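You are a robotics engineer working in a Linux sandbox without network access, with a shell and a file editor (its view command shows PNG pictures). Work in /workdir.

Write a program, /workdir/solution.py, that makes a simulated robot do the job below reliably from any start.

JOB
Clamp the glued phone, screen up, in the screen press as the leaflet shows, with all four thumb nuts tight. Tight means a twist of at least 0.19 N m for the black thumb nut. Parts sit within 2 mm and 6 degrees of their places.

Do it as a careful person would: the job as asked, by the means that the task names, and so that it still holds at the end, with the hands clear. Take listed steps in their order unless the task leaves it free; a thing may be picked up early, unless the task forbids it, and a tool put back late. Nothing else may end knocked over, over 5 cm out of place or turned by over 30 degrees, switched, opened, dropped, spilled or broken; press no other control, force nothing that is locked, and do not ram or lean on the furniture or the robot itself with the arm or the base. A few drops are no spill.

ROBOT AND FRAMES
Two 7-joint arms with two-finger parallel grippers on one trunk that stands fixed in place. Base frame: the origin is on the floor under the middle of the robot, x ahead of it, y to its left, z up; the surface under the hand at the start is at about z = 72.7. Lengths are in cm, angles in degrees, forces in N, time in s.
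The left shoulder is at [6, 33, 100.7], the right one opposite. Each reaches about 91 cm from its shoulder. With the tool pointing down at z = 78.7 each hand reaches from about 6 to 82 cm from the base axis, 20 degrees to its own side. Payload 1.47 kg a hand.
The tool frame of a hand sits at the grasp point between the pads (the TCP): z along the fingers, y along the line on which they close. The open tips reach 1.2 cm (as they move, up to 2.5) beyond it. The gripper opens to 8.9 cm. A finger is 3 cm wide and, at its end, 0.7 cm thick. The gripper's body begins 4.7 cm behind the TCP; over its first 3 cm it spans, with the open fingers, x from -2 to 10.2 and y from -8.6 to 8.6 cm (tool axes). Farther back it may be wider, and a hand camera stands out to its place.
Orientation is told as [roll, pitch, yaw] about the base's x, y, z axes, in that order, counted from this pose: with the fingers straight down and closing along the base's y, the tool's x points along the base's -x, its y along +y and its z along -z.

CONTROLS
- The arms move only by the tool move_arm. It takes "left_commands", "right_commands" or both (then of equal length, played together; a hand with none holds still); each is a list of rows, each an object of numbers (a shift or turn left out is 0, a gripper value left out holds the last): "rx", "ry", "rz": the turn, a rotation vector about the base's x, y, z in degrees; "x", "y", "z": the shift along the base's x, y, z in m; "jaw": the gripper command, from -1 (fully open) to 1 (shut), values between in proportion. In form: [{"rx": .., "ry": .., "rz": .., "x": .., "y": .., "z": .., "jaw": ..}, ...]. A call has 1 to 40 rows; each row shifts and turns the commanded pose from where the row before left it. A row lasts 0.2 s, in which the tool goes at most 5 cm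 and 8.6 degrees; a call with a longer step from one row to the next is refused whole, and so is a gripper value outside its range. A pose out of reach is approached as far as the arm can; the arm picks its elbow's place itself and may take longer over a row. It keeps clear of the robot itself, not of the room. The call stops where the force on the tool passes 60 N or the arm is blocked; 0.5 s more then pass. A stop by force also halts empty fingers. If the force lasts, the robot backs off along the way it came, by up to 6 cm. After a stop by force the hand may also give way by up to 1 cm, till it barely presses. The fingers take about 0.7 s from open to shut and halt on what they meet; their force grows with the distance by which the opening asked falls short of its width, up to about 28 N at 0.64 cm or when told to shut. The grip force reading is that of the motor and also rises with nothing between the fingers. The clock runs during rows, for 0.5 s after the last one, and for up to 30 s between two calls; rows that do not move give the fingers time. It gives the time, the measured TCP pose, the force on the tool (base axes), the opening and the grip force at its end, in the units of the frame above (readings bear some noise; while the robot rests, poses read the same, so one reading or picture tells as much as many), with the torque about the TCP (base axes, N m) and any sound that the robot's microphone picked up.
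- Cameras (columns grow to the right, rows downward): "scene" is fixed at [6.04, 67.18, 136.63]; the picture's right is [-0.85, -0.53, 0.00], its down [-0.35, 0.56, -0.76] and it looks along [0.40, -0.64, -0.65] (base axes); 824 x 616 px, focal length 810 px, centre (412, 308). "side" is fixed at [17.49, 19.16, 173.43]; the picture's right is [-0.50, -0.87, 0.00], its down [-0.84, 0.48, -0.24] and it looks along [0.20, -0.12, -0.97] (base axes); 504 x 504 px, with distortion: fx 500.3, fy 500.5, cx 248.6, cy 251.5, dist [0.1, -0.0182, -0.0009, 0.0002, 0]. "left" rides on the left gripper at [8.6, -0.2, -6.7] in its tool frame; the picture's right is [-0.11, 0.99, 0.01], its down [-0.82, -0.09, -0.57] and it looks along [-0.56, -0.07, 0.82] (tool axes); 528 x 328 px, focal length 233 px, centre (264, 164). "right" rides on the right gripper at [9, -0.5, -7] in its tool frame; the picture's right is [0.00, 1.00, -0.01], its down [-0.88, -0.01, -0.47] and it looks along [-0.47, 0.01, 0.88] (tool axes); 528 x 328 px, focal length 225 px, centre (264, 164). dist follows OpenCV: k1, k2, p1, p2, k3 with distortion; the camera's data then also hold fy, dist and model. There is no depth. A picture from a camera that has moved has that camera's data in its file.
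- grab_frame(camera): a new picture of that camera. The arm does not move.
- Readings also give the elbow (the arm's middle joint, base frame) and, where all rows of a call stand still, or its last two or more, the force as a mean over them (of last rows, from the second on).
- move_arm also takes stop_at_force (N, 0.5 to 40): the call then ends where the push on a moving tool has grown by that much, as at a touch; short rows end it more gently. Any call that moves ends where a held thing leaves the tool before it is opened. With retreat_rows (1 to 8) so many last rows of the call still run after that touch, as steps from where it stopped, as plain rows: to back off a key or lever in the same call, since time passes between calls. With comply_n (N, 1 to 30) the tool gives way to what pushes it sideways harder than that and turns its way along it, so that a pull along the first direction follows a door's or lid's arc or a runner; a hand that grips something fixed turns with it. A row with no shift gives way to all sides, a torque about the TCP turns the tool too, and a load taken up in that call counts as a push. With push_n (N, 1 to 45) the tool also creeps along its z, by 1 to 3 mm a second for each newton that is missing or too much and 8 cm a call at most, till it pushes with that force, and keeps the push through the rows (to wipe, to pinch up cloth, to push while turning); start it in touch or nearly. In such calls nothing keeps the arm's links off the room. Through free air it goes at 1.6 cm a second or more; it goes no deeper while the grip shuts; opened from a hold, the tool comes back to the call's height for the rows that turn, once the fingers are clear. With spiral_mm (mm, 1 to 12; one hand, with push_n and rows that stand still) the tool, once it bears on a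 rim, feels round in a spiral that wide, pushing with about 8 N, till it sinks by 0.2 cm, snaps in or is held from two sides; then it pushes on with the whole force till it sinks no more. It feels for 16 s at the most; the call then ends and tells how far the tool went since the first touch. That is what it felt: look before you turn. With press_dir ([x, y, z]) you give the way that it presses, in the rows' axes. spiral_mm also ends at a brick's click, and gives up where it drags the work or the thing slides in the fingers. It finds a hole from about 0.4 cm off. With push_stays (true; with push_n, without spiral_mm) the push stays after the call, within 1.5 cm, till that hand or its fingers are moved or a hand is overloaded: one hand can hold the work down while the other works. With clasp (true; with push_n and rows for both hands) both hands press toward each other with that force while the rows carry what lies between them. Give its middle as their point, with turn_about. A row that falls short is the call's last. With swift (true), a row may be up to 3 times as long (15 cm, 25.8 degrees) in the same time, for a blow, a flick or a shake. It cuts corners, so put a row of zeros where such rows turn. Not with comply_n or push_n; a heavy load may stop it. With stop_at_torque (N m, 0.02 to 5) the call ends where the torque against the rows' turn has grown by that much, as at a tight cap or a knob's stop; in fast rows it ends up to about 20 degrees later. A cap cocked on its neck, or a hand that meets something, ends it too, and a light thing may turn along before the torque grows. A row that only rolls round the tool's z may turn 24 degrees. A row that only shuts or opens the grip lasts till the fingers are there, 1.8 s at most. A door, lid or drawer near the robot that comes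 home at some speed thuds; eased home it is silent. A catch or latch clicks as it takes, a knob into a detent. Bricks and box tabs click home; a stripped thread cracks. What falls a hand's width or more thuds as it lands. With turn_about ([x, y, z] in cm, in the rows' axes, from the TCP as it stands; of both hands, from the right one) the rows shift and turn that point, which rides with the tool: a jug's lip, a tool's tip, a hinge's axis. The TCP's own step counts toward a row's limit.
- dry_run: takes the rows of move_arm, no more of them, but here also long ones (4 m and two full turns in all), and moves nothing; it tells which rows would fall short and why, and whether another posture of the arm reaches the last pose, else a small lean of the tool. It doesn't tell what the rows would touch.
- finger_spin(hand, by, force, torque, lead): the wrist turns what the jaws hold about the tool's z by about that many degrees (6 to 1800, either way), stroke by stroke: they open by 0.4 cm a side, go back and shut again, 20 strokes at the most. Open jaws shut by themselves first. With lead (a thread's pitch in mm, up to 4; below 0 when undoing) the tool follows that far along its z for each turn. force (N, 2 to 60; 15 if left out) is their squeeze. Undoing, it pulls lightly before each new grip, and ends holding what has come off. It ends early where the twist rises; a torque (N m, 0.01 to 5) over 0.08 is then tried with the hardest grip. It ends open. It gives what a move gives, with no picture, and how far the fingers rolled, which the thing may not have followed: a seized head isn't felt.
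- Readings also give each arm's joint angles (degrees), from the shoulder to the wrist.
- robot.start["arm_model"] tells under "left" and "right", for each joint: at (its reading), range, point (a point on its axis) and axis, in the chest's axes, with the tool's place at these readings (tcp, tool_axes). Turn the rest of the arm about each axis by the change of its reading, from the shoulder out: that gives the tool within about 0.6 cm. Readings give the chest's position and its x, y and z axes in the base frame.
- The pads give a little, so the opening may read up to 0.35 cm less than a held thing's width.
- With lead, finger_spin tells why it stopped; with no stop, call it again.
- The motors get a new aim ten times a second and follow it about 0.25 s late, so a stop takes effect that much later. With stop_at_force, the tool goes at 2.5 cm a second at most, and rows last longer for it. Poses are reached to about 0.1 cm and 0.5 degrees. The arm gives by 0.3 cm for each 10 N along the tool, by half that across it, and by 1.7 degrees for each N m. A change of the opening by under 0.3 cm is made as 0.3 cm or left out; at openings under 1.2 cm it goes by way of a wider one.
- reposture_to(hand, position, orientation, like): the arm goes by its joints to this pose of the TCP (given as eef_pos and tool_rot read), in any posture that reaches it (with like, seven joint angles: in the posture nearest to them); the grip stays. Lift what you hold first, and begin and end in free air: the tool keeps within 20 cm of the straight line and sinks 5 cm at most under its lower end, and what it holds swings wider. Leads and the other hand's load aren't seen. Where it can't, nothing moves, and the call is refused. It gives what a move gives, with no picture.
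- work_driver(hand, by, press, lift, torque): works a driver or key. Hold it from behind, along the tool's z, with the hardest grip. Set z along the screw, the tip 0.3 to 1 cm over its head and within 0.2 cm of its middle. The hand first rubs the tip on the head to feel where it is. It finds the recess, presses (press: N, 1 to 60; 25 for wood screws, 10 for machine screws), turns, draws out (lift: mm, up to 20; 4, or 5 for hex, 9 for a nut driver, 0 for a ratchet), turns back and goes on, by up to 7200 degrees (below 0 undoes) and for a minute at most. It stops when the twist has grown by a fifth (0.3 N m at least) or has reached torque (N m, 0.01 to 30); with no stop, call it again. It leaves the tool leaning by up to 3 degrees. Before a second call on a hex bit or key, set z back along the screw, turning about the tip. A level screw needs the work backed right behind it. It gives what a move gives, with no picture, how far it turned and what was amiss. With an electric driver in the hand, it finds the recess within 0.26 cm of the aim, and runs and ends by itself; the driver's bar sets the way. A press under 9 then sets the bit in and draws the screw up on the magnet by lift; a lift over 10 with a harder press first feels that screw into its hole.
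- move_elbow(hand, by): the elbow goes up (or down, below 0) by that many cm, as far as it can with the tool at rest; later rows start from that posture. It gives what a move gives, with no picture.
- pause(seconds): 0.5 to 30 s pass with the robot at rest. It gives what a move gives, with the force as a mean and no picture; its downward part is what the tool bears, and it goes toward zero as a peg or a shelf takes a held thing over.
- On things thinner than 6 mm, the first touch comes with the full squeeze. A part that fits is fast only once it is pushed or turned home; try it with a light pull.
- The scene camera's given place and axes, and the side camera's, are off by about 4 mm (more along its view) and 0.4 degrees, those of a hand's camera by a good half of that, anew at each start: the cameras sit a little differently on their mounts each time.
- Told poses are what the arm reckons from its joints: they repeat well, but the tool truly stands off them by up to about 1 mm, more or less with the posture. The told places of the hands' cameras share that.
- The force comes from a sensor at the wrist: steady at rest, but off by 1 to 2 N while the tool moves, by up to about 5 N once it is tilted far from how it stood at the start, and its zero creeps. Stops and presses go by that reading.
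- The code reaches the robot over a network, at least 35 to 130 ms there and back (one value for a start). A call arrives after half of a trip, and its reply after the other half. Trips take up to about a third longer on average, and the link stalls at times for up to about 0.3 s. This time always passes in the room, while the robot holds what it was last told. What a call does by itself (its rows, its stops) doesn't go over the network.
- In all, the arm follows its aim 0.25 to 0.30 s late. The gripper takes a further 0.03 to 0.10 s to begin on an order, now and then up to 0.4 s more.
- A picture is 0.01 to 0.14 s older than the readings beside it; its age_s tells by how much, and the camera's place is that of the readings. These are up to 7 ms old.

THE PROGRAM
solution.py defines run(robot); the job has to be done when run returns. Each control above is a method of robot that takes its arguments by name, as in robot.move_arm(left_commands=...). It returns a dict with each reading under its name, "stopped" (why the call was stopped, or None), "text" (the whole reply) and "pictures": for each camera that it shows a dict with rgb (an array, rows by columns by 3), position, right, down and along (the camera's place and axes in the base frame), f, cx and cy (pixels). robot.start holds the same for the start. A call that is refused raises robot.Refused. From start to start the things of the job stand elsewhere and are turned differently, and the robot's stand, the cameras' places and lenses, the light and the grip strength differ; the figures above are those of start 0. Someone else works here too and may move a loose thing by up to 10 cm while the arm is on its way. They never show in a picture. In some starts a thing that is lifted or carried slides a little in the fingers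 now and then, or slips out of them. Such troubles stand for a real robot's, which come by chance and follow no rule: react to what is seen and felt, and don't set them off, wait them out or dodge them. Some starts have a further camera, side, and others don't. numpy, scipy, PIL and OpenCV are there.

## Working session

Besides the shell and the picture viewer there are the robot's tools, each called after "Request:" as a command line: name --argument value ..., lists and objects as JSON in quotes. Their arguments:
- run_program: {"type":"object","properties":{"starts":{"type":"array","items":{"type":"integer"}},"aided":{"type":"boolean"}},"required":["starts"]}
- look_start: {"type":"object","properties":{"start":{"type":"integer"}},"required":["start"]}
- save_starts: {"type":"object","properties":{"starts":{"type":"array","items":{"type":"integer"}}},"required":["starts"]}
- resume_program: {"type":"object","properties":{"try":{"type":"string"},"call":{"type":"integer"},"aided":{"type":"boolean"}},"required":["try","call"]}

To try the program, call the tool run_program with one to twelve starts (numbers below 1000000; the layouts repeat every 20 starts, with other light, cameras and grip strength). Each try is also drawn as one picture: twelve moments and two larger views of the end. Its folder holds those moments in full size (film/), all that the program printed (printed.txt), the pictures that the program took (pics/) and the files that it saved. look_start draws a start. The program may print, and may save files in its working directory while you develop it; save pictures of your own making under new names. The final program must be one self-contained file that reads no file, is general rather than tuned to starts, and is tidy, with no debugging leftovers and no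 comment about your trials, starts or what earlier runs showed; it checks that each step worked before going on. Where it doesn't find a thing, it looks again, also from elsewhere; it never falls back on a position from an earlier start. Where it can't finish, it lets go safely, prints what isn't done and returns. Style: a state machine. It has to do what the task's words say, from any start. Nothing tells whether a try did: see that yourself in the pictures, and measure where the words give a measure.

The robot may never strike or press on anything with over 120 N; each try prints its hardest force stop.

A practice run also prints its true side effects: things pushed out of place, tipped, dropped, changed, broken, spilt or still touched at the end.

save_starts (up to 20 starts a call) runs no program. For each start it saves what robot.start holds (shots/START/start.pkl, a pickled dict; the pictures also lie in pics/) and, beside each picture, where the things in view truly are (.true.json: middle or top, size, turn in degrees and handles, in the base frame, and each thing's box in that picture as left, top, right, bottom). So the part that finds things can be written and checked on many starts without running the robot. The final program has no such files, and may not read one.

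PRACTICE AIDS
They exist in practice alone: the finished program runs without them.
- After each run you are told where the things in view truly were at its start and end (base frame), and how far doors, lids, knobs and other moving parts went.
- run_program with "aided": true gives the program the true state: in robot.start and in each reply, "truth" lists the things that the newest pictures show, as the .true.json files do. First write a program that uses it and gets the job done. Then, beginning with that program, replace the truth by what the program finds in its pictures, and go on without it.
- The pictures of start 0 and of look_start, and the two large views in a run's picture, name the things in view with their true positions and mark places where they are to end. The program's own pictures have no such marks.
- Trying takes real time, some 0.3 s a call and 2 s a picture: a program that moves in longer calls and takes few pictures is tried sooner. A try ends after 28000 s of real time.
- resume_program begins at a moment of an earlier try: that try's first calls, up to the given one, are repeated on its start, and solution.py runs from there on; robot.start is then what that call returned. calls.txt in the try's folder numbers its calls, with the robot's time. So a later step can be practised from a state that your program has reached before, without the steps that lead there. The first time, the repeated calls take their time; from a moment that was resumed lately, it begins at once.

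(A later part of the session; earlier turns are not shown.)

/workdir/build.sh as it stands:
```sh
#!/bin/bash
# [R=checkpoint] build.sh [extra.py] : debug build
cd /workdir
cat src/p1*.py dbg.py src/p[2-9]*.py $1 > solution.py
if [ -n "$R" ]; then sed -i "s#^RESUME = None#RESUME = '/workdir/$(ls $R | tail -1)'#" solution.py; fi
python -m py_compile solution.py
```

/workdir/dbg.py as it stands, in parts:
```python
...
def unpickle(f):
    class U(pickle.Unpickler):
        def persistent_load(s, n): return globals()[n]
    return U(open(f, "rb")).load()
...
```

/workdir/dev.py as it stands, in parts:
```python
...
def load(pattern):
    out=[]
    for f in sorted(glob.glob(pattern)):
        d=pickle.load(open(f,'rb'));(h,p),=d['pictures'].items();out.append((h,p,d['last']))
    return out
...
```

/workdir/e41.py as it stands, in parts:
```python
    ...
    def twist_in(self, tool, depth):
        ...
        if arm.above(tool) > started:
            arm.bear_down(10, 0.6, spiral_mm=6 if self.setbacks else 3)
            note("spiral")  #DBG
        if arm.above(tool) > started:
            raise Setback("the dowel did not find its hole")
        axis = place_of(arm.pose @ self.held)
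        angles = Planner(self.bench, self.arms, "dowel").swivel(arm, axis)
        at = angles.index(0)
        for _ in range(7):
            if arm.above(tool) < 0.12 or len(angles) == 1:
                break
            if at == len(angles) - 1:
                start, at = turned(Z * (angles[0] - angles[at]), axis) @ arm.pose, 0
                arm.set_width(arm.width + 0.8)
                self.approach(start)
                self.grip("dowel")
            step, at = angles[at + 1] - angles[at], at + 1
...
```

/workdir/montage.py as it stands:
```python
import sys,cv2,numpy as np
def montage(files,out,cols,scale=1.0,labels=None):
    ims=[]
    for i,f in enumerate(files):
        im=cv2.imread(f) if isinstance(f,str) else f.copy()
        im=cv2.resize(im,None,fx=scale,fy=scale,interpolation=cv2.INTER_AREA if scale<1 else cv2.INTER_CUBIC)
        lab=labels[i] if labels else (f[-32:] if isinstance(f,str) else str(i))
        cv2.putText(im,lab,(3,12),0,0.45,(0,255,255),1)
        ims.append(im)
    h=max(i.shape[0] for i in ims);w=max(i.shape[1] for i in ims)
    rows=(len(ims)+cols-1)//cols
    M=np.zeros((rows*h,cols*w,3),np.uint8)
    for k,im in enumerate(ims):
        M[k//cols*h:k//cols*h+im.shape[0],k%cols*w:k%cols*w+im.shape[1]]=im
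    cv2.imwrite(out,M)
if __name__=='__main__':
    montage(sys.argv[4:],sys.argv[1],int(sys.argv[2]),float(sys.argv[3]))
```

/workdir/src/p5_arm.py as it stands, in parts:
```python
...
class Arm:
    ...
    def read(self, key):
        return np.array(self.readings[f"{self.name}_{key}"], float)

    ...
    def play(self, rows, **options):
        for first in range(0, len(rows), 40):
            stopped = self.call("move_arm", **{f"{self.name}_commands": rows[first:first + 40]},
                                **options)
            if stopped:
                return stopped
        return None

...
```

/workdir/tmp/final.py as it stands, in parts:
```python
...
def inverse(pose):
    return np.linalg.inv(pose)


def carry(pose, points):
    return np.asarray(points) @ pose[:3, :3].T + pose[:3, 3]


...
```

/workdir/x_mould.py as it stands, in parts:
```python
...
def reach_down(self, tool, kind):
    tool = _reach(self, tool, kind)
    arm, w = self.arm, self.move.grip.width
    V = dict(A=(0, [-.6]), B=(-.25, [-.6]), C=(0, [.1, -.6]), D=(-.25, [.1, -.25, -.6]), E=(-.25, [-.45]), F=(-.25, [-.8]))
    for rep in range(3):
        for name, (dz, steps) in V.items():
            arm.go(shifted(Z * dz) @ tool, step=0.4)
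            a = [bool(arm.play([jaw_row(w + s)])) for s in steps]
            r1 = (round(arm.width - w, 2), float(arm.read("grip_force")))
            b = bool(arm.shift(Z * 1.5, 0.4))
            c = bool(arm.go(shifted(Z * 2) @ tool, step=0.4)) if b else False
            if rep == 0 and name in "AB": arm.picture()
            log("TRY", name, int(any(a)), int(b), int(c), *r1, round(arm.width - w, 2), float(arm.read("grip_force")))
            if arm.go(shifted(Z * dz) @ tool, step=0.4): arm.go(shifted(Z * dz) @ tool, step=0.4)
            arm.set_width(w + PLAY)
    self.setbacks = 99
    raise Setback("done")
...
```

Request:
run_program --starts '[218,202,145,200,212,163]'

```text
start 218: the program ran to its end; ended at 333 s after 183 calls; force stops 0; side effects: none; picture: runs/048_start218/film.png
truly, at the start (base frame, cm): brass dowel middle [54.6, -22.8, 75.9], turned -17.0 degrees; brass dowel middle [36.1, 1.1, 75.9], turned -136.0 degrees; blue mould middle [48.9, 5.6, 75.7], turned 66.0 degrees; glued phone middle [51.5, 13.2, 75.7], turned -108.0 degrees; foam pad middle [52.5, 23.2, 75.6], turned -97.0 degrees; clear pressure plate middle [48.7, -37.8, 76.3], turned 148.0 degrees; red stop sleeve middle [55.5, -17.3, 75.5], turned -37.0 degrees; white washer middle [38.4, -17.3, 75.5], turned 96.0 degrees; red stop sleeve middle [30.8, 8.4, 74.7], turned 19.0 degrees; white washer middle [37.7, -23.4, 75.5], turned -113.0 degrees; red stop sleeve middle [59.9, 0.9, 75.5], turned 150.0 degrees; white washer middle [37.0, -29.5, 75.5], turned 106.0 degrees; red stop sleeve middle [41.7, 29.6, 74.7], turned -67.0 degrees; white washer middle [36.2, -35.7, 75.5], turned 78.0 degrees; black thumb nut middle [30.6, -26.7, 75.3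], turned -87.0 degrees; black thumb nut middle [36.7, -40.4, 75.3], turned 3.0 degrees
truly, at the end (base frame, cm): brass dowel middle [54.6, -22.6, 75.9], turned -17.0 degrees; brass dowel middle [36.2, 1.4, 75.9], turned -136.0 degrees; blue mould middle [49.8, 5.2, 75.7], turned 66.0 degrees; glued phone middle [51.6, 13.5, 75.7], turned -108.0 degrees; foam pad middle [52.7, 23.5, 75.6], turned -97.0 degrees; clear pressure plate middle [48.6, -37.5, 76.3], turned 148.0 degrees; red stop sleeve middle [55.6, -17.1, 75.5], turned -37.0 degrees; white washer middle [38.4, -16.9, 75.5], turned 96.0 degrees; red stop sleeve middle [30.8, 8.4, 74.7], turned 18.0 degrees; white washer middle [37.8, -23.1, 75.5], turned -113.0 degrees; red stop sleeve middle [60.0, 1.2, 75.5], turned 150.0 degrees; white washer middle [37.0, -29.2, 75.5], turned 106.0 degrees; red stop sleeve middle [41.7, 29.7, 74.7], turned -66.0 degrees; white washer middle [36.2, -35.3, 75.5], turned 78.0 degrees; black thumb nut middle [30.6, -26.3, 75.3], turned -87.0 degrees; black thumb nut middle [36.7, -40.1, 75.3], turned 3.0 degrees
pick: done
Not done: 2 x dowel to fit, 1 x mould to fit, 1 x phone to fit, 1 x pad to fit, 4 x sleeve to fit, 1 x plate to fit, 4 x washer to fit, 4 x nut to fit.

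start 202: the program ran to its end; ended at 313 s after 183 calls; force stops 0; side effects: none; picture: runs/048_start202/film.png
truly, at the start (base frame, cm): brass dowel middle [42.9, 41.3, 74.2], turned 165.0 degrees; brass dowel middle [31.1, 13.6, 75.0], turned 164.0 degrees; blue mould middle [48.1, 18.9, 74.8], turned 96.0 degrees; glued phone middle [48.7, 27.3, 74.8], turned 94.0 degrees; foam pad middle [48.8, 35.5, 74.7], turned -91.0 degrees; clear pressure plate middle [49.4, -11.3, 75.9], turned -13.0 degrees; red stop sleeve middle [28.9, 9.5, 73.8], turned 91.0 degrees; white washer middle [39.6, -4.6, 74.6], turned 90.0 degrees; red stop sleeve middle [36.3, 42.1, 73.8], turned 4.0 degrees; white washer middle [39.5, -10.6, 74.6], turned -77.0 degrees; red stop sleeve middle [60.7, 24.5, 73.8], turned -124.0 degrees; white washer middle [39.5, -16.6, 74.6], turned -91.0 degrees; red stop sleeve middle [29.8, 26.8, 73.8], turned -50.0 degrees; white washer middle [39.4, -22.5, 74.6], turned 98.0 degrees; black thumb nut middle [37.4, 16.8, 74.4], turned 61.0 degrees; black thumb nut middle [31.0, -26.2, 74.4], turned -178.0 degrees
truly, at the end (base frame, cm): brass dowel middle [42.9, 41.3, 74.2], turned 165.0 degrees; brass dowel middle [31.1, 13.7, 75.0], turned 164.0 degrees; blue mould middle [48.1, 18.8, 74.8], turned 96.0 degrees; glued phone middle [48.7, 27.3, 74.8], turned 94.0 degrees; foam pad middle [48.8, 35.5, 74.7], turned -91.0 degrees; clear pressure plate middle [49.4, -11.3, 75.9], turned -13.0 degrees; red stop sleeve middle [28.9, 9.5, 73.8], turned 91.0 degrees; white washer middle [39.6, -4.6, 74.6], turned 90.0 degrees; red stop sleeve middle [36.3, 42.1, 73.8], turned 4.0 degrees; white washer middle [39.5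, -10.6, 74.6], turned -77.0 degrees; red stop sleeve middle [60.7, 24.5, 73.8], turned -124.0 degrees; white washer middle [39.5, -16.5, 74.6], turned -91.0 degrees; red stop sleeve middle [29.8, 26.8, 73.8], turned -50.0 degrees; white washer middle [39.4, -22.5, 74.6], turned 98.0 degrees; black thumb nut middle [37.4, 16.8, 74.4], turned 61.0 degrees; black thumb nut middle [31.0, -26.2, 74.4], turned -178.0 degrees
pick: done
Not done: 2 x dowel to fit, 1 x mould to fit, 1 x phone to fit, 1 x pad to fit, 4 x sleeve to fit, 1 x plate to fit, 4 x washer to fit, 4 x nut to fit.

start 145: the program ran to its end; ended at 326 s after 185 calls; force stops 0; side effects: none; picture: runs/048_start145/film.png
truly, at the start (base frame, cm): brass dowel middle [73.6, -16.8, 72.5], turned 77.0 degrees; brass dowel middle [49.9, -7.8, 74.2], turned 165.0 degrees; blue mould middle [65.2, -4.9, 74.1], turned 73.0 degrees; glued phone middle [65.5, 4.0, 74.1], turned 88.0 degrees; foam pad middle [67.8, 12.1, 74.0], turned -103.0 degrees; clear pressure plate middle [60.5, -41.0, 74.8], turned 143.0 degrees; red stop sleeve middle [54.6, 4.0, 73.8], turned 102.0 degrees; white washer middle [50.5, -24.5, 73.9], turned -106.0 degrees; red stop sleeve middle [47.5, 12.3, 73.1], turned -72.0 degrees; white washer middle [49.2, -30.2, 73.9], turned 74.0 degrees; red stop sleeve middle [41.2, -14.8, 73.1], turned -43.0 degrees; white washer middle [47.8, -35.9, 73.9], turned -83.0 degrees; red stop sleeve middle [50.2, 20.8, 73.1], turned 96.0 degrees; white washer middle [46.5, -41.6, 73.9], turned 69.0 degrees; black thumb nut middle [60.7, -27.7, 73.6], turned 8.0 degrees; black thumb nut middle [37.2, -47.9, 72.9], turned 73.0 degrees
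truly, at the end (base frame, cm): brass dowel middle [73.6, -16.8, 72.5], turned 77.0 degrees; brass dowel middle [50.0, -7.8, 74.2], turned 165.0 degrees; blue mould middle [65.4, -5.0, 74.1], turned 73.0 degrees; glued phone middle [65.5, 4.0, 74.1], turned 88.0 degrees; foam pad middle [68.0, 12.1, 73.9], turned -103.0 degrees; clear pressure plate middle [60.5, -41.0, 74.8], turned 143.0 degrees; red stop sleeve middle [54.6, 4.0, 73.8], turned 101.0 degrees; white washer middle [50.5, -24.5, 73.9], turned -106.0 degrees; red stop sleeve middle [47.5, 12.3, 73.1], turned -72.0 degrees; white washer middle [49.3, -30.2, 73.9], turned 74.0 degrees; red stop sleeve middle [41.2, -14.8, 73.1], turned -43.0 degrees; white washer middle [47.8, -35.9, 73.9], turned -83.0 degrees; red stop sleeve middle [50.2, 20.8, 73.1], turned 96.0 degrees; white washer middle [46.5, -41.6, 73.9], turned 69.0 degrees; black thumb nut middle [60.8, -27.7, 73.6], turned 8.0 degrees; black thumb nut middle [37.2, -47.9, 72.9], turned 73.0 degrees
pick: done
Not done: 2 x dowel to fit, 1 x mould to fit, 1 x phone to fit, 1 x pad to fit, 4 x sleeve to fit, 1 x plate to fit, 4 x washer to fit, 4 x nut to fit.

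start 200: the program ran to its end; ended at 316 s after 182 calls; force stops 1, the hardest at 60 N; side effects: none; picture: runs/048_start200/film.png
truly, at the start (base frame, cm): brass dowel middle [40.8, 18.8, 74.8], turned 30.0 degrees; brass dowel middle [33.8, -16.8, 74.8], turned -158.0 degrees; blue mould middle [52.1, 14.2, 74.7], turned -86.0 degrees; glued phone middle [51.9, 22.0, 74.7], turned 90.0 degrees; foam pad middle [51.0, 30.6, 74.6], turned -90.0 degrees; clear pressure plate middle [54.8, -14.7, 75.7], turned 90.0 degrees; red stop sleeve middle [31.2, 4.5, 73.7], turned 5.0 degrees; white washer middle [41.9, -9.9, 74.5], turned 89.0 degrees; red stop sleeve middle [35.5, 20.7, 74.4], turned -158.0 degrees; white washer middle [41.9, -15.8, 74.5], turned 88.0 degrees; red stop sleeve middle [34.5, 37.0, 73.7], turned -9.0 degrees; white washer middle [41.8, -21.8, 74.5], turned -89.0 degrees; red stop sleeve middle [33.8, 28.3, 74.4], turned -11.0 degrees; white washer middle [41.8, -27.9, 74.5], turned -99.0 degrees; black thumb nut middle [33.8, -11.4, 74.2], turned -125.0 degrees; black thumb nut middle [46.8, -27.5, 74.2], turned 166.0 degrees
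truly, at the end (base frame, cm): brass dowel middle [40.4, 19.3, 74.8], turned 31.0 degrees; brass dowel middle [33.7, -16.4, 74.8], turned -158.0 degrees; blue mould middle [53.7, 14.3, 74.7], turned -85.0 degrees; glued phone middle [51.5, 22.6, 74.7], turned 90.0 degrees; foam pad middle [50.1, 31.1, 74.4], turned -90.0 degrees; clear pressure plate middle [54.8, -14.1, 75.7], turned 91.0 degrees; red stop sleeve middle [31.2, 4.5, 73.7], turned 5.0 degrees; white washer middle [41.8, -9.6, 74.5], turned 89.0 degrees; red stop sleeve middle [35.0, 21.2, 74.4], turned -157.0 degrees; white washer middle [41.8, -15.6, 74.5], turned 91.0 degrees; red stop sleeve middle [34.5, 37.0, 73.7], turned -9.0 degrees; white washer middle [41.8, -21.6, 74.5], turned -90.0 degrees; red stop sleeve middle [33.4, 28.8, 74.4], turned -10.0 degrees; white washer middle [41.8, -27.4, 74.5], turned -99.0 degrees; black thumb nut middle [33.6, -11.0, 74.2], turned -125.0 degrees; black thumb nut middle [46.8, -26.9, 74.2], turned 166.0 degrees
pick: done
Not done: 2 x dowel to fit, 1 x mould to fit, 1 x phone to fit, 1 x pad to fit, 4 x sleeve to fit, 1 x plate to fit, 4 x washer to fit, 4 x nut to fit.

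start 212: the program ran to its end; ended at 330 s after 184 calls; force stops 0; side effects: none; picture: runs/048_start212/film.png
truly, at the start (base frame, cm): brass dowel middle [72.7, -2.2, 74.0], turned 8.0 degrees; brass dowel middle [52.9, -43.3, 74.0], turned 132.0 degrees; blue mould middle [59.1, 7.3, 74.6], turned 109.0 degrees; glued phone middle [56.3, 14.8, 74.6], turned 99.0 degrees; foam pad middle [55.2, 22.6, 74.5], turned -79.0 degrees; clear pressure plate middle [70.9, -24.9, 75.5], turned -156.0 degrees; red stop sleeve middle [36.8, 14.6, 73.7], turned 151.0 degrees; white washer middle [54.5, -17.1, 74.4], turned 117.0 degrees; red stop sleeve middle [38.8, 4.8, 73.7], turned -44.0 degrees; white washer middle [55.6, -22.7, 74.4], turned -98.0 degrees; red stop sleeve middle [42.4, 27.1, 73.7], turned -106.0 degrees; white washer middle [56.7, -28.3, 74.4], turned 110.0 degrees; red stop sleeve middle [48.4, 4.0, 74.4], turned -153.0 degrees; white washer middle [57.8, -34.0, 74.4], turned 115.0 degrees; black thumb nut middle [54.3, -38.1, 74.2], turned -163.0 degrees; black thumb nut middle [45.9, -7.5, 74.2], turned 56.0 degrees
truly, at the end (base frame, cm): brass dowel middle [72.7, -2.2, 74.0], turned 8.0 degrees; brass dowel middle [52.9, -43.3, 74.0], turned 132.0 degrees; blue mould middle [59.1, 7.3, 74.6], turned 109.0 degrees; glued phone middle [56.2, 14.8, 74.6], turned 99.0 degrees; foam pad middle [55.2, 22.7, 74.5], turned -79.0 degrees; clear pressure plate middle [71.0, -24.9, 75.5], turned -156.0 degrees; red stop sleeve middle [36.8, 14.6, 73.7], turned 151.0 degrees; white washer middle [54.5, -17.0, 74.4], turned 117.0 degrees; red stop sleeve middle [38.8, 4.8, 73.7], turned -44.0 degrees; white washer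 middle [55.6, -22.7, 74.4], turned -98.0 degrees; red stop sleeve middle [42.4, 27.1, 73.7], turned -106.0 degrees; white washer middle [56.7, -28.3, 74.4], turned 110.0 degrees; red stop sleeve middle [48.4, 4.1, 74.4], turned -153.0 degrees; white washer middle [57.8, -33.9, 74.4], turned 115.0 degrees; black thumb nut middle [54.3, -38.0, 74.2], turned -163.0 degrees; black thumb nut middle [45.9, -7.4, 74.2], turned 56.0 degrees
pick: done
Not done: 2 x dowel to fit, 1 x mould to fit, 1 x phone to fit, 1 x pad to fit, 4 x sleeve to fit, 1 x plate to fit, 4 x washer to fit, 4 x nut to fit.

start 163: the program ran to its end; ended at 314 s after 181 calls; force stops 0; side effects: none; picture: runs/048_start163/film.png
truly, at the start (base frame, cm): brass dowel middle [41.9, 0.3, 75.9], turned 132.0 degrees; brass dowel middle [42.9, 16.2, 75.9], turned 28.0 degrees; blue mould middle [57.4, 8.2, 75.8], turned 96.0 degrees; glued phone middle [58.0, 16.1, 75.8], turned 96.0 degrees; foam pad middle [54.0, 24.4, 75.7], turned -76.0 degrees; clear pressure plate middle [67.0, -21.0, 76.9], turned -93.0 degrees; red stop sleeve middle [49.9, -29.9, 75.6], turned -1.0 degrees; white washer middle [55.4, -18.1, 75.6], turned -83.0 degrees; red stop sleeve middle [66.4, 17.4, 75.6], turned 158.0 degrees; white washer middle [56.9, -24.0, 75.6], turned -57.0 degrees; red stop sleeve middle [39.0, 18.1, 75.6], turned -67.0 degrees; white washer middle [58.3, -29.9, 75.6], turned 110.0 degrees; red stop sleeve middle [38.3, 22.5, 75.6], turned 99.0 degrees; white washer middle [60.0, -35.9, 75.6], turned -80.0 degrees; black thumb nut middle [50.4, -16.9, 75.3], turned 122.0 degrees; black thumb nut middle [44.0, -5.1, 75.3], turned -93.0 degrees
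truly, at the end (base frame, cm): brass dowel middle [41.8, 0.8, 75.9], turned 132.0 degrees; brass dowel middle [42.7, 16.7, 75.9], turned 28.0 degrees; blue mould middle [58.2, 8.3, 75.8], turned 96.0 degrees; glued phone middle [57.8, 16.6, 75.8], turned 96.0 degrees; foam pad middle [53.8, 24.9, 75.7], turned -76.0 degrees; clear pressure plate middle [66.8, -20.5, 76.9], turned -93.0 degrees; red stop sleeve middle [49.7, -29.3, 75.6], turned -1.0 degrees; white washer middle [55.2, -17.5, 75.6], turned -83.0 degrees; red stop sleeve middle [66.3, 17.9, 75.6], turned 158.0 degrees; white washer middle [56.7, -23.5, 75.6], turned -57.0 degrees; red stop sleeve middle [38.8, 18.6, 75.6], turned -67.0 degrees; white washer middle [58.2, -29.3, 75.6], turned 110.0 degrees; red stop sleeve middle [38.2, 23.0, 75.6], turned 98.0 degrees; white washer middle [59.8, -35.4, 75.6], turned -80.0 degrees; black thumb nut middle [50.2, -16.4, 75.3], turned 121.0 degrees; black thumb nut middle [43.9, -4.5, 75.3], turned -93.0 degrees
pick: done
Not done: 2 x dowel to fit, 1 x mould to fit, 1 x phone to fit, 1 x pad to fit, 4 x sleeve to fit, 1 x plate to fit, 4 x washer to fit, 4 x nut to fit.
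```

```bash
cd /workdir && for s in 218 202 145 200 212 163; do echo "== $s"; for v in A B C D E F; do grep "TRY $v" runs/048_start$s/log.txt | awk -v v=$v 'BEGIN{printf "%s ",v}{printf "| %s%s%s %s/%s > %s/%s ",$4,$5,$6,$7,$8,$9,$10}END{print ""}'; done; done; grep "stop:" runs/048_start200/log.txt | cut -c1-200 | head
```

```text
== 218
A | 010 -0.49/6.5 > -0.64/0.1 | 011 -0.6/19.9 > -0.58/0.1 | 000 -0.6/0.1 > -0.6/0.1 
B | 000 -0.4/6.7 > -0.49/4.4 | 010 -0.4/6.8 > -0.6/0.0 | 000 -0.4/6.7 > -0.45/5.3 
C | 000 -0.49/5.5 > -0.49/5.7 | 000 -0.01/18.9 > -0.01/19.0 | 000 0.04/26.4 > 0.04/26.5 
D | 000 0.04/26.9 > 0.04/26.4 | 000 0.04/26.0 > 0.04/27.1 | 000 0.04/26.9 > 0.04/26.5 
E | 000 -0.01/17.4 > -0.01/18.1 | 000 0.04/15.8 > 0.04/16.1 | 000 -0.29/3.8 > -0.34/3.5 
F | 000 0.04/27.8 > 0.04/28.1 | 000 -0.64/15.9 > -0.64/15.3 | 000 -0.58/9.8 > -0.6/7.4 
== 202
A | 010 -0.94/16.6 > -0.52/4.1 | 010 -0.55/6.1 > -0.59/0.0 | 011 -0.82/0.0 > -0.55/0.1 
B | 000 0.01/23.0 > 0.01/22.9 | 000 0.01/21.7 > 0.01/22.0 | 000 0.01/18.8 > 0.01/18.4 
C | 000 -0.67/5.8 > -0.67/5.3 | 010 -0.43/0.0 > -0.59/0.1 | 100 -0.52/4.3 > -0.55/3.9 
D | 000 0.01/26.4 > 0.01/25.7 | 000 -0.11/21.4 > 0.01/19.7 | 000 0.01/27.1 > 0.01/26.9 
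E | 000 0.01/16.2 > 0.01/16.3 | 000 0.01/16.8 > 0.01/17.0 | 000 0.01/16.6 > 0.01/16.4 
F | 000 -0.23/17.9 > 0.01/28.1 | 000 -0.02/27.9 > 0.01/28.4 | 000 -0.02/26.3 > 0.01/27.5 
== 145
A | 000 -0.46/2.3 > -0.49/2.0 | 000 -0.49/1.9 > -0.49/1.8 | 000 -0.46/2.3 > -0.49/1.8 
B | 000 -0.46/2.2 > -0.46/1.7 | 000 -0.49/2.2 > -0.49/2.5 | 000 -0.09/11.7 > 0.02/15.2 
C | 000 -0.49/3.2 > -0.49/1.6 | 000 -0.49/2.6 > -0.55/2.1 | 000 -0.46/2.3 > -0.49/2.0 
D | 000 0.02/15.6 > 0.02/15.6 | 000 0.02/15.8 > 0.02/15.7 | 000 0.02/15.6 > 0.02/16.0 
E | 000 -0.38/2.2 > -0.38/1.8 | 000 -0.03/9.5 > 0.02/11.3 | 000 -0.38/2.4 > -0.38/1.1 
F | 000 -0.65/3.6 > -0.65/3.0 | 000 -0.63/3.5 > -0.63/3.0 | 000 -0.17/13.2 > 0.02/17.8 
== 200
A | 000 -0.51/2.1 > -0.51/1.8 | 000 -0.42/4.3 > -0.51/1.9 | 000 -0.47/2.6 > -0.51/1.9 
B | 000 -0.42/4.3 > -0.55/2.6 | 000 -0.14/10.1 > 0.01/15.8 | 000 -0.42/4.6 > -0.55/2.2 
C | 000 -0.42/4.6 > -0.55/2.6 | 000 -0.42/3.2 > -0.51/2.1 | 000 -0.03/14.2 > 0.01/16.1 
D | 100 -0.55/2.9 > -0.55/1.5 | 000 0.01/18.4 > 0.01/18.4 | 000 -0.12/12.4 > 0.01/17.6 
E | 000 -0.23/6.3 > -0.4/0.8 | 000 -0.03/9.8 > 0.01/12.3 | 000 -0.31/3.8 > -0.4/1.6 
F | 000 -0.03/20.4 > 0.01/21.6 | 000 -0.12/16.6 > 0.01/20.9 | 000 -0.55/6.1 > -0.68/2.8 
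== 212
A | 000 -0.11/15.5 > -0.14/15.2 | 000 -0.11/15.0 > -0.14/14.5 | 000 -0.11/14.6 > -0.11/14.5 
B | 000 -0.11/15.5 > -0.14/14.6 | 000 -0.14/15.2 > -0.14/15.5 | 000 -0.11/15.3 > -0.14/15.3 
C | 000 -0.11/14.8 > -0.14/14.5 | 000 -0.11/15.9 > -0.14/15.2 | 000 -0.11/15.6 > -0.14/14.5 
D | 000 -0.14/16.1 > -0.14/14.7 | 000 -0.14/15.7 > -0.14/15.2 | 000 -0.14/15.7 > -0.14/14.7 
E | 000 -0.07/12.1 > -0.07/11.5 | 000 -0.07/12.4 > -0.11/11.1 | 000 -0.07/12.3 > -0.11/11.4 
F | 000 -0.14/20.0 > -0.14/16.3 | 000 -0.14/21.1 > -0.14/16.7 | 000 -0.14/20.5 > -0.14/16.4 
== 163
A | 000 -0.47/5.4 > -0.47/4.8 | 000 -0.44/5.9 > -0.47/4.9 | 000 0.01/17.4 > 0.01/17.0 
B | 000 -0.41/8.0 > -0.47/4.9 | 000 -0.44/6.7 > -0.47/5.2 | 000 0.04/18.7 > 0.04/18.6 
C | 000 -0.41/6.7 > -0.47/4.8 | 000 -0.41/7.7 > -0.44/4.3 | 000 -0.44/4.8 > -0.44/4.3 
D | 000 -0.44/6.3 > -0.47/5.4 | 000 -0.36/5.3 > -0.41/4.2 | 000 0.01/20.8 > 0.01/17.1 
E | 000 0.01/14.7 > 0.01/14.2 | 000 0.01/12.8 > 0.01/12.6 | 000 0.01/13.1 > 0.01/13.6 
F | 000 0.01/25.2 > 0.01/25.9 | 000 -0.57/8.1 > -0.6/6.7 | 000 -0.57/7.4 > -0.6/6.6 
[32]   stop: stopped in row 20 (left hand): the force on the tool changed by as much as was asked; the commanded pose now lies on the row's line, as far along as the tool got
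[44]   stop: stopped in row 20 (right hand): the force on the tool changed by as much as was asked; the commanded pose now lies on the row's line, as far along as the tool got
[80]   stop: stopped in row 6 (left hand): the held thing left the tool; the commanded pose is now the measured one
[97]   stop: stopped in row 1 (left hand): the force on the tool passed its limit at 60 N (the readings are from after the stop); the commanded pose is now the measured one
[148]   stop: stopped in row 6 (left hand): the held thing left the tool; the commanded pose is now the measured one
```

```bash
cd /workdir && grep -n "TRY\|stop:" runs/048_start200/log.txt | sed -n 3,12p | cut -c1-90; ls runs/048_start202/v00[6-9]* | tail -3;  ls runs/048_start145/v00[6-9]* | tail -3; cat > t68.py <<'EOF'
from dev import *
ims=[];L=[]
for s in (202,145,218):
    for f in sorted(glob.glob(f'runs/048_start{s}/v*.pkl'))[-2:]:
        (h,p,rd),=load(f);ims.append(cv2.resize(p['rgb'][60:328,130:400,::-1],None,fx=1.6,fy=1.6,interpolation=cv2.INTER_CUBIC));L.append(f[9:-4]+' %.2f'%rd[h+'_width'])
montage(ims,'tmp/m.png',3,1.0,L)
EOF
python t68.py
```

```text
29:[79] TRY A 0 0 0 -0.51 2.1 -0.51 1.8
30:[80]   stop: stopped in row 6 (left hand): the held thing left the tool; the commanded 
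31:[86] TRY B 0 0 0 -0.42 4.3 -0.55 2.6
32:[92] TRY C 0 0 0 -0.42 4.6 -0.55 2.6
33:[97]   stop: stopped in row 1 (left hand): the force on the tool passed its limit at 60
34:[99] TRY D 1 0 0 -0.55 2.9 -0.55 1.5
35:[104] TRY E 0 0 0 -0.23 6.3 -0.4 0.8
36:[109] TRY F 0 0 0 -0.03 20.4 0.01 21.6
37:[114] TRY A 0 0 0 -0.42 4.3 -0.51 1.9
38:[119] TRY B 0 0 0 -0.14 10.1 0.01 15.8
runs/048_start202/v0072.pkl
runs/048_start202/v0079.pkl
runs/048_start202/v0085.pkl
runs/048_start145/v0077.pkl
runs/048_start145/v0083.pkl
runs/048_start145/v0089.pkl
```

View /workdir/tmp/m.png

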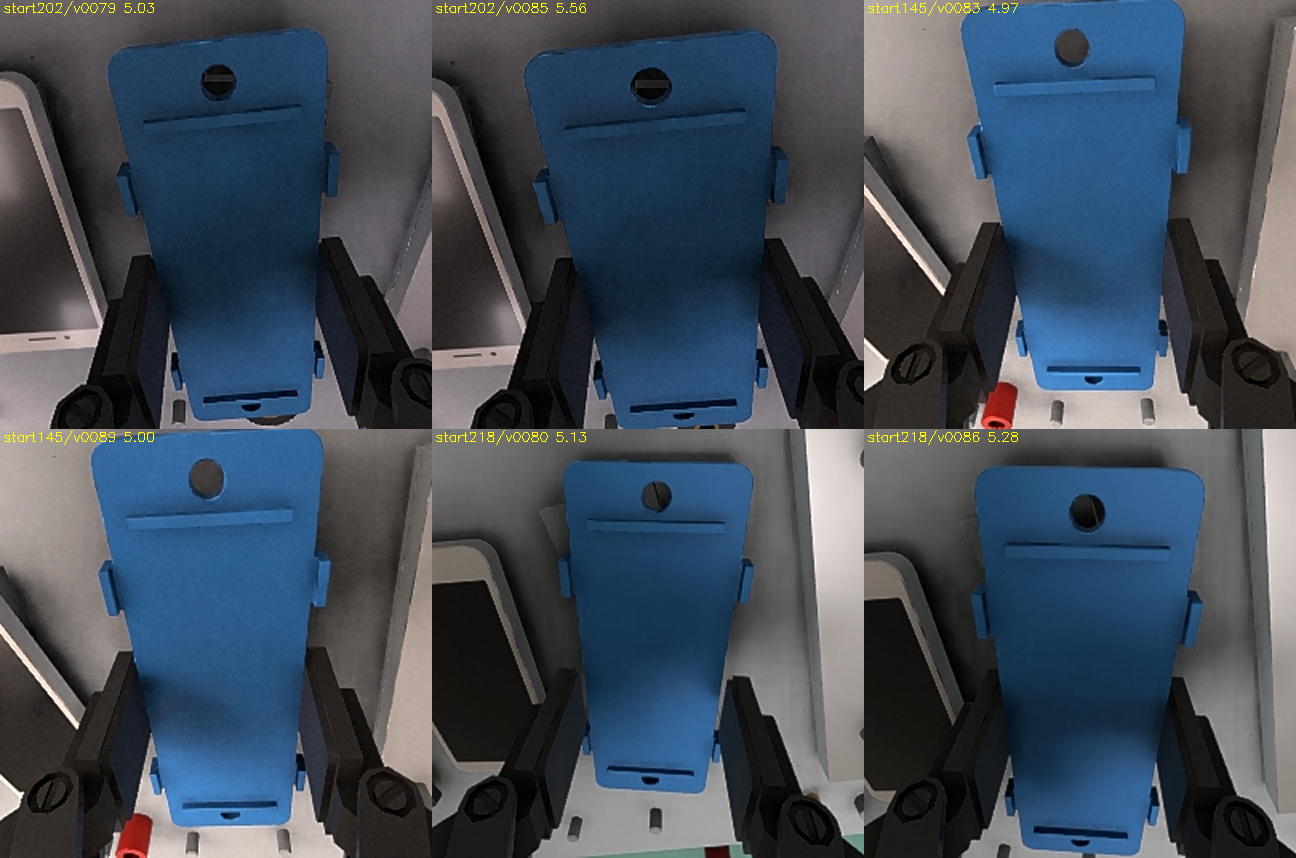

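```bash
cd /workdir && cat > t69.py <<'EOF'
from dev import *
for r in sorted(glob.glob('runs/048_*'))+sorted(glob.glob('runs/04[67]_*')):
    f=sorted(glob.glob(r+'/c*PICK.pkl'))[0];j=unpickle(f)[0];B=j.bench
    p,=[p for p in B.loose if p.kind=='mould']
    e=carry(inverse(B.kit)@p.pose,np.array([[x,y*2.8*B.scale,0] for y in(-1,1) for x in(-1.5,1.5)]))
    print(r[5:],'edge beyond riser',np.sort(np.abs(e[:,1]-12.6*B.scale)-1.92*B.scale),round(B.scale,3))
EOF
python t69.py; grep -n "def tip_reach" -A6 src/p2_models.py; grep -n "^SKIN" src/*.py
```

```text
048_start145 edge beyond riser [0.71 0.77 0.93 0.99] 0.974
048_start163 edge beyond riser [-0.8  -0.38  2.12  2.54] 1.022
048_start200 edge beyond riser [-0.51 -0.26  2.    2.25] 0.998
048_start202 edge beyond riser [-0.21  0.14  1.57  1.91] 0.992
048_start212 edge beyond riser [-0.5  -0.08  1.7   2.12] 0.956
048_start218 edge beyond riser [0.07 0.57 0.97 1.47] 1.03
046_start161 edge beyond riser [-0.52 -0.13  1.88  2.27] 1.021
046_start163 edge beyond riser [-0.83 -0.41  2.15  2.57] 1.022
046_start164 edge beyond riser [0.21 0.41 1.37 1.57] 1.02
046_start165 edge beyond riser [0.66 0.83 0.88 1.04] 0.976
046_start167 edge beyond riser [-0.61 -0.38  2.12  2.35] 1.005
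046_start168 edge beyond riser [0.31 0.38 1.12 1.19] 0.97
046_start169 edge beyond riser [-0.07  0.03  1.66  1.76] 0.961
046_start170 edge beyond riser [0.32 0.4  1.34 1.41] 0.986
046_start173 edge beyond riser [-0.63 -0.35  2.11  2.39] 1.013
046_start174 edge beyond riser [0.81 0.82 0.89 0.89] 0.966
046_start176 edge beyond riser [0.54 0.68 1.04 1.17] 0.979
046_start179 edge beyond riser [-0.4   0.25  1.35  1.99] 0.981
047_start163 edge beyond riser [-0.82 -0.4   2.14  2.56] 1.021
047_start167 edge beyond riser [-0.66 -0.42  2.16  2.4 ] 1.005
047_start200 edge beyond riser [-0.51 -0.27  2.01  2.25] 0.998
047_start202 edge beyond riser [-0.24  0.11  1.6   1.95] 0.992
047_start206 edge beyond riser [-0.16 -0.1   1.89  1.96] 1.022
047_start211 edge beyond riser [-0.38  0.54  0.89  1.8 ] 0.953
047_start212 edge beyond riser [-0.53 -0.11  1.73  2.15] 0.955
047_start214 edge beyond riser [0.77 0.78 0.92 0.92] 0.965
047_start215 edge beyond riser [-0.2  0.3  1.4  1.9] 1.009
047_start217 edge beyond riser [0.81 0.83 0.98 0.99] 1.032
047_start218 edge beyond riser [0.09 0.56 0.98 1.46] 1.03
047_start219 edge beyond riser [-0.42  0.24  1.36  2.01] 0.98
225:def tip_reach(width):
226-    """How far the fingertips reach beyond the TCP at an opening."""
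227-    return np.sqrt(5.37 ** 2 - (width / 2 - 0.927) ** 2) - 2.896
228-
229-
230-def finger_outline(width):
231-    """The fingers' edges that the hand's camera sees against the room, in the tool frame."""
src/p2_models.py:259:SKIN = 0.16  # fingertips touch a surface when pictures put them this far above it
```

```bash
cd /workdir && python - <<'EOF'
s=open('x_mould.py').read()
import re
s=re.sub(r'    V = dict\(.*\n','    V = dict(A=(0, [-.45]), B=(.1, [-.6]), C=(0, [.3, -.1, -.5]), D=(-.08, [-.5]), E=(0, [-.3]), F=(0, [-.6]))\n',s).replace('range(3)','range(5)').replace('rep == 0 and','False and')
open('x_mould.py','w').write(s)
EOF
./build.sh x_mould.py
```

```text
(no output)
```

Request:
run_program --starts '[218,202]'

```text
start 218: the program ran to its end; ended at 428 s after 252 calls; force stops 0; side effects: none; picture: runs/049_start218/film.png
truly, at the start (base frame, cm): brass dowel middle [54.6, -22.8, 75.9], turned -17.0 degrees; brass dowel middle [36.1, 1.1, 75.9], turned -136.0 degrees; blue mould middle [48.9, 5.6, 75.7], turned 66.0 degrees; glued phone middle [51.5, 13.2, 75.7], turned -108.0 degrees; foam pad middle [52.5, 23.2, 75.6], turned -97.0 degrees; clear pressure plate middle [48.7, -37.8, 76.3], turned 148.0 degrees; red stop sleeve middle [55.5, -17.3, 75.5], turned -37.0 degrees; white washer middle [38.4, -17.3, 75.5], turned 96.0 degrees; red stop sleeve middle [30.8, 8.4, 74.7], turned 19.0 degrees; white washer middle [37.7, -23.4, 75.5], turned -113.0 degrees; red stop sleeve middle [59.9, 0.9, 75.5], turned 150.0 degrees; white washer middle [37.0, -29.5, 75.5], turned 106.0 degrees; red stop sleeve middle [41.7, 29.6, 74.7], turned -67.0 degrees; white washer middle [36.2, -35.7, 75.5], turned 78.0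 degrees; black thumb nut middle [30.6, -26.7, 75.3], turned -87.0 degrees; black thumb nut middle [36.7, -40.4, 75.3], turned 3.0 degrees
truly, at the end (base frame, cm): brass dowel middle [54.6, -22.8, 75.9], turned -17.0 degrees; brass dowel middle [36.1, 1.1, 75.9], turned -136.0 degrees; blue mould middle [50.7, 4.7, 75.7], turned 66.0 degrees; glued phone middle [51.5, 13.2, 75.7], turned -108.0 degrees; foam pad middle [52.5, 23.2, 75.6], turned -97.0 degrees; clear pressure plate middle [48.7, -37.8, 76.3], turned 148.0 degrees; red stop sleeve middle [55.5, -17.3, 75.5], turned -37.0 degrees; white washer middle [38.4, -17.2, 75.5], turned 96.0 degrees; red stop sleeve middle [30.8, 8.4, 74.7], turned 19.0 degrees; white washer middle [37.8, -23.4, 75.5], turned -113.0 degrees; red stop sleeve middle [59.9, 1.0, 75.5], turned 150.0 degrees; white washer middle [37.0, -29.5, 75.5], turned 106.0 degrees; red stop sleeve middle [41.7, 29.6, 74.7], turned -67.0 degrees; white washer middle [36.2, -35.6, 75.5], turned 78.0 degrees; black thumb nut middle [30.6, -26.6, 75.3], turned -87.0 degrees; black thumb nut middle [36.7, -40.4, 75.3], turned 3.0 degrees
pick: done
Not done: 2 x dowel to fit, 1 x mould to fit, 1 x phone to fit, 1 x pad to fit, 4 x sleeve to fit, 1 x plate to fit, 4 x washer to fit, 4 x nut to fit.

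start 202: the program ran to its end; ended at 403 s after 247 calls; force stops 0; side effects: none; picture: runs/049_start202/film.png
truly, at the start (base frame, cm): brass dowel middle [42.9, 41.3, 74.2], turned 165.0 degrees; brass dowel middle [31.1, 13.6, 75.0], turned 164.0 degrees; blue mould middle [48.1, 18.9, 74.8], turned 96.0 degrees; glued phone middle [48.7, 27.3, 74.8], turned 94.0 degrees; foam pad middle [48.8, 35.5, 74.7], turned -91.0 degrees; clear pressure plate middle [49.4, -11.3, 75.9], turned -13.0 degrees; red stop sleeve middle [28.9, 9.5, 73.8], turned 91.0 degrees; white washer middle [39.6, -4.6, 74.6], turned 90.0 degrees; red stop sleeve middle [36.3, 42.1, 73.8], turned 4.0 degrees; white washer middle [39.5, -10.6, 74.6], turned -77.0 degrees; red stop sleeve middle [60.7, 24.5, 73.8], turned -124.0 degrees; white washer middle [39.5, -16.6, 74.6], turned -91.0 degrees; red stop sleeve middle [29.8, 26.8, 73.8], turned -50.0 degrees; white washer middle [39.4, -22.5, 74.6], turned 98.0 degrees; black thumb nut middle [37.4, 16.8, 74.4], turned 61.0 degrees; black thumb nut middle [31.0, -26.2, 74.4], turned -178.0 degrees
truly, at the end (base frame, cm): brass dowel middle [42.9, 41.3, 74.2], turned 165.0 degrees; brass dowel middle [31.1, 13.7, 75.0], turned 164.0 degrees; blue mould middle [49.2, 18.9, 74.8], turned 96.0 degrees; glued phone middle [48.7, 27.3, 74.8], turned 94.0 degrees; foam pad middle [48.8, 35.5, 74.7], turned -91.0 degrees; clear pressure plate middle [49.4, -11.3, 75.9], turned -13.0 degrees; red stop sleeve middle [28.9, 9.5, 73.8], turned 91.0 degrees; white washer middle [39.6, -4.6, 74.6], turned 90.0 degrees; red stop sleeve middle [36.3, 42.1, 73.8], turned 4.0 degrees; white washer middle [39.5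, -10.6, 74.6], turned -77.0 degrees; red stop sleeve middle [60.7, 24.5, 73.8], turned -124.0 degrees; white washer middle [39.5, -16.5, 74.6], turned -91.0 degrees; red stop sleeve middle [29.8, 26.8, 73.8], turned -50.0 degrees; white washer middle [39.4, -22.5, 74.6], turned 98.0 degrees; black thumb nut middle [37.4, 16.8, 74.4], turned 61.0 degrees; black thumb nut middle [31.0, -26.2, 74.4], turned -178.0 degrees
pick: done
Not done: 2 x dowel to fit, 1 x mould to fit, 1 x phone to fit, 1 x pad to fit, 4 x sleeve to fit, 1 x plate to fit, 4 x washer to fit, 4 x nut to fit.
```

```bash
cd /workdir && for s in 218 202; do echo "== $s"; for v in A B C D E F; do grep "TRY $v" runs/049_start$s/log.txt | awk -v v=$v 'BEGIN{printf "%s ",v}{printf "| %s%s%s %s/%s > %s/%s ",$4,$5,$6,$7,$8,$9,$10}END{print ""}'; done; done
```

```text
== 218
A | 000 -0.34/3.9 > -0.38/3.5 | 000 -0.34/3.6 > -0.34/3.5 | 000 -0.4/23.9 > -0.01/15.8 | 100 -0.29/3.2 > -0.34/3.2 | 110 -0.34/8.3 > -0.4/0.1 
B | 110 -0.4/7.6 > -0.58/0.0 | 000 -0.45/4.7 > -0.45/4.6 | 010 -0.49/0.4 > -0.6/0.1 | 000 -0.49/5.8 > -0.49/5.6 | 010 -0.25/15.0 > -0.64/0.1 
C | 010 -0.4/25.0 > -0.38/4.3 | 100 -0.58/6.3 > -0.58/6.6 | 000 -0.01/17.8 > -0.01/18.4 | 110 -0.16/1.3 > -0.49/0.1 | 110 -0.29/7.9 > -0.53/0.1 
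D | 011 -0.64/21.0 > -0.53/0.1 | 011 -0.73/20.1 > -0.45/0.1 | 000 -0.58/6.9 > -0.58/6.8 | 010 -0.64/22.1 > -0.34/3.4 | 000 -0.34/4.9 > -0.38/3.8 
E | 010 -0.64/17.4 > -0.2/1.6 | 000 -0.01/8.8 > 0.04/9.9 | 010 -0.45/21.1 > -0.2/2.4 | 000 -0.29/3.5 > -0.29/2.8 | 000 -0.29/3.3 > -0.29/3.0 
F | 000 -0.45/4.8 > -0.45/4.7 | 110 -0.45/9.3 > -0.45/0.2 | 000 -0.45/4.9 > -0.45/4.5 | 000 -0.49/5.8 > -0.49/5.8 | 000 -0.49/6.1 > -0.49/5.6 
== 202
A | 000 -0.35/4.0 > -0.38/2.9 | 000 -0.38/3.0 > -0.38/3.0 | 000 -0.38/3.3 > -0.38/2.1 | 100 -0.47/3.4 > -0.47/3.1 | 000 -0.35/3.2 > -0.38/2.5 
B | 011 -1.03/15.4 > -0.55/0.1 | 000 -0.47/3.6 > -0.47/2.8 | 110 -0.43/7.9 > -0.64/0.0 | 110 -0.47/7.4 > -0.55/0.0 | 010 -0.59/12.4 > -0.64/0.1 
C | 000 0.01/18.7 > 0.01/18.2 | 100 -0.35/6.7 > -0.47/3.2 | 000 0.01/16.4 > 0.01/16.0 | 000 0.01/15.8 > 0.01/16.2 | 000 0.01/16.2 > 0.01/16.0 
D | 010 -0.76/19.7 > -0.43/3.5 | 111 -0.91/15.1 > -0.26/0.0 | 100 -0.14/0.4 > -0.38/2.6 | 011 -0.43/0.1 > -0.35/4.7 | 010 -0.64/0.1 > -0.47/0.1 
E | 000 -0.23/2.8 > -0.26/1.3 | 000 -0.19/4.8 > -0.31/1.7 | 000 -0.19/2.7 > -0.23/1.7 | 000 -0.31/2.7 > -0.31/2.0 | 000 -0.14/3.9 > -0.23/1.3 
F | 110 -0.47/7.5 > -0.59/0.1 | 000 -0.47/4.3 > -0.47/3.2 | 000 -0.47/4.0 > -0.52/3.5 | 000 -0.47/3.7 > -0.47/3.4 | 000 -0.26/1.0 > -0.47/3.4 
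```

```bash
cd /workdir && python - <<'EOF'
s=open('x_mould.py').read()
import re
s=re.sub(r'    V = dict\(.*\n','    V = dict(A=(0, [-.45]), B=(0, [-.6]), C=(0, [.3, -.1, -.5]))\n',s).replace('range(5)','range(7)')
s=s.replace('''            b = bool(arm.shift''','''            for _ in range(2):
                r1 += ("w%d" % bool(arm.play([{}] * 4)), round(arm.width - w, 2), float(arm.read("grip_force")))
            b = bool(arm.shift''')
open('x_mould.py','w').write(s)
EOF
./build.sh x_mould.py
```

```text
(no output)
```

Request:
run_program --starts '[218,202]'

```text
start 218: the program ran to its end; ended at 397 s after 241 calls; force stops 0; side effects: none; picture: runs/050_start218/film.png
truly, at the start (base frame, cm): brass dowel middle [54.6, -22.8, 75.9], turned -17.0 degrees; brass dowel middle [36.1, 1.1, 75.9], turned -136.0 degrees; blue mould middle [48.9, 5.6, 75.7], turned 66.0 degrees; glued phone middle [51.5, 13.2, 75.7], turned -108.0 degrees; foam pad middle [52.5, 23.2, 75.6], turned -97.0 degrees; clear pressure plate middle [48.7, -37.8, 76.3], turned 148.0 degrees; red stop sleeve middle [55.5, -17.3, 75.5], turned -37.0 degrees; white washer middle [38.4, -17.3, 75.5], turned 96.0 degrees; red stop sleeve middle [30.8, 8.4, 74.7], turned 19.0 degrees; white washer middle [37.7, -23.4, 75.5], turned -113.0 degrees; red stop sleeve middle [59.9, 0.9, 75.5], turned 150.0 degrees; white washer middle [37.0, -29.5, 75.5], turned 106.0 degrees; red stop sleeve middle [41.7, 29.6, 74.7], turned -67.0 degrees; white washer middle [36.2, -35.7, 75.5], turned 78.0 degrees; black thumb nut middle [30.6, -26.7, 75.3], turned -87.0 degrees; black thumb nut middle [36.7, -40.4, 75.3], turned 3.0 degrees
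truly, at the end (base frame, cm): brass dowel middle [54.6, -22.8, 75.9], turned -17.0 degrees; brass dowel middle [36.1, 1.1, 75.9], turned -136.0 degrees; blue mould middle [50.1, 5.0, 75.7], turned 65.0 degrees; glued phone middle [51.5, 13.2, 75.7], turned -108.0 degrees; foam pad middle [52.5, 23.2, 75.6], turned -97.0 degrees; clear pressure plate middle [48.7, -37.8, 76.3], turned 148.0 degrees; red stop sleeve middle [55.5, -17.3, 75.5], turned -37.0 degrees; white washer middle [38.4, -17.2, 75.5], turned 96.0 degrees; red stop sleeve middle [30.8, 8.4, 74.7], turned 19.0 degrees; white washer middle [37.8, -23.4, 75.5], turned -113.0 degrees; red stop sleeve middle [59.9, 0.9, 75.5], turned 150.0 degrees; white washer middle [37.0, -29.5, 75.5], turned 106.0 degrees; red stop sleeve middle [41.7, 29.6, 74.7], turned -67.0 degrees; white washer middle [36.2, -35.6, 75.5], turned 78.0 degrees; black thumb nut middle [30.6, -26.7, 75.3], turned -87.0 degrees; black thumb nut middle [36.7, -40.4, 75.3], turned 3.0 degrees
pick: done
Not done: 2 x dowel to fit, 1 x mould to fit, 1 x phone to fit, 1 x pad to fit, 4 x sleeve to fit, 1 x plate to fit, 4 x washer to fit, 4 x nut to fit.

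start 202: the program ran to its end; ended at 389 s after 240 calls; force stops 0; side effects: none; picture: runs/050_start202/film.png
truly, at the start (base frame, cm): brass dowel middle [42.9, 41.3, 74.2], turned 165.0 degrees; brass dowel middle [31.1, 13.6, 75.0], turned 164.0 degrees; blue mould middle [48.1, 18.9, 74.8], turned 96.0 degrees; glued phone middle [48.7, 27.3, 74.8], turned 94.0 degrees; foam pad middle [48.8, 35.5, 74.7], turned -91.0 degrees; clear pressure plate middle [49.4, -11.3, 75.9], turned -13.0 degrees; red stop sleeve middle [28.9, 9.5, 73.8], turned 91.0 degrees; white washer middle [39.6, -4.6, 74.6], turned 90.0 degrees; red stop sleeve middle [36.3, 42.1, 73.8], turned 4.0 degrees; white washer middle [39.5, -10.6, 74.6], turned -77.0 degrees; red stop sleeve middle [60.7, 24.5, 73.8], turned -124.0 degrees; white washer middle [39.5, -16.6, 74.6], turned -91.0 degrees; red stop sleeve middle [29.8, 26.8, 73.8], turned -50.0 degrees; white washer middle [39.4, -22.5, 74.6], turned 98.0 degrees; black thumb nut middle [37.4, 16.8, 74.4], turned 61.0 degrees; black thumb nut middle [31.0, -26.2, 74.4], turned -178.0 degrees
truly, at the end (base frame, cm): brass dowel middle [42.9, 41.3, 74.2], turned 165.0 degrees; brass dowel middle [31.1, 13.6, 75.0], turned 164.0 degrees; blue mould middle [49.1, 19.0, 74.8], turned 96.0 degrees; glued phone middle [48.7, 27.3, 74.8], turned 94.0 degrees; foam pad middle [48.8, 35.5, 74.7], turned -91.0 degrees; clear pressure plate middle [49.4, -11.3, 75.9], turned -13.0 degrees; red stop sleeve middle [28.9, 9.5, 73.8], turned 91.0 degrees; white washer middle [39.6, -4.6, 74.6], turned 90.0 degrees; red stop sleeve middle [36.3, 42.1, 73.8], turned 4.0 degrees; white washer middle [39.5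, -10.6, 74.6], turned -77.0 degrees; red stop sleeve middle [60.7, 24.5, 73.8], turned -124.0 degrees; white washer middle [39.5, -16.5, 74.6], turned -91.0 degrees; red stop sleeve middle [29.8, 26.8, 73.8], turned -50.0 degrees; white washer middle [39.4, -22.5, 74.6], turned 98.0 degrees; black thumb nut middle [37.4, 16.8, 74.4], turned 61.0 degrees; black thumb nut middle [31.0, -26.2, 74.4], turned -178.0 degrees
pick: done
Not done: 2 x dowel to fit, 1 x mould to fit, 1 x phone to fit, 1 x pad to fit, 4 x sleeve to fit, 1 x plate to fit, 4 x washer to fit, 4 x nut to fit.
```

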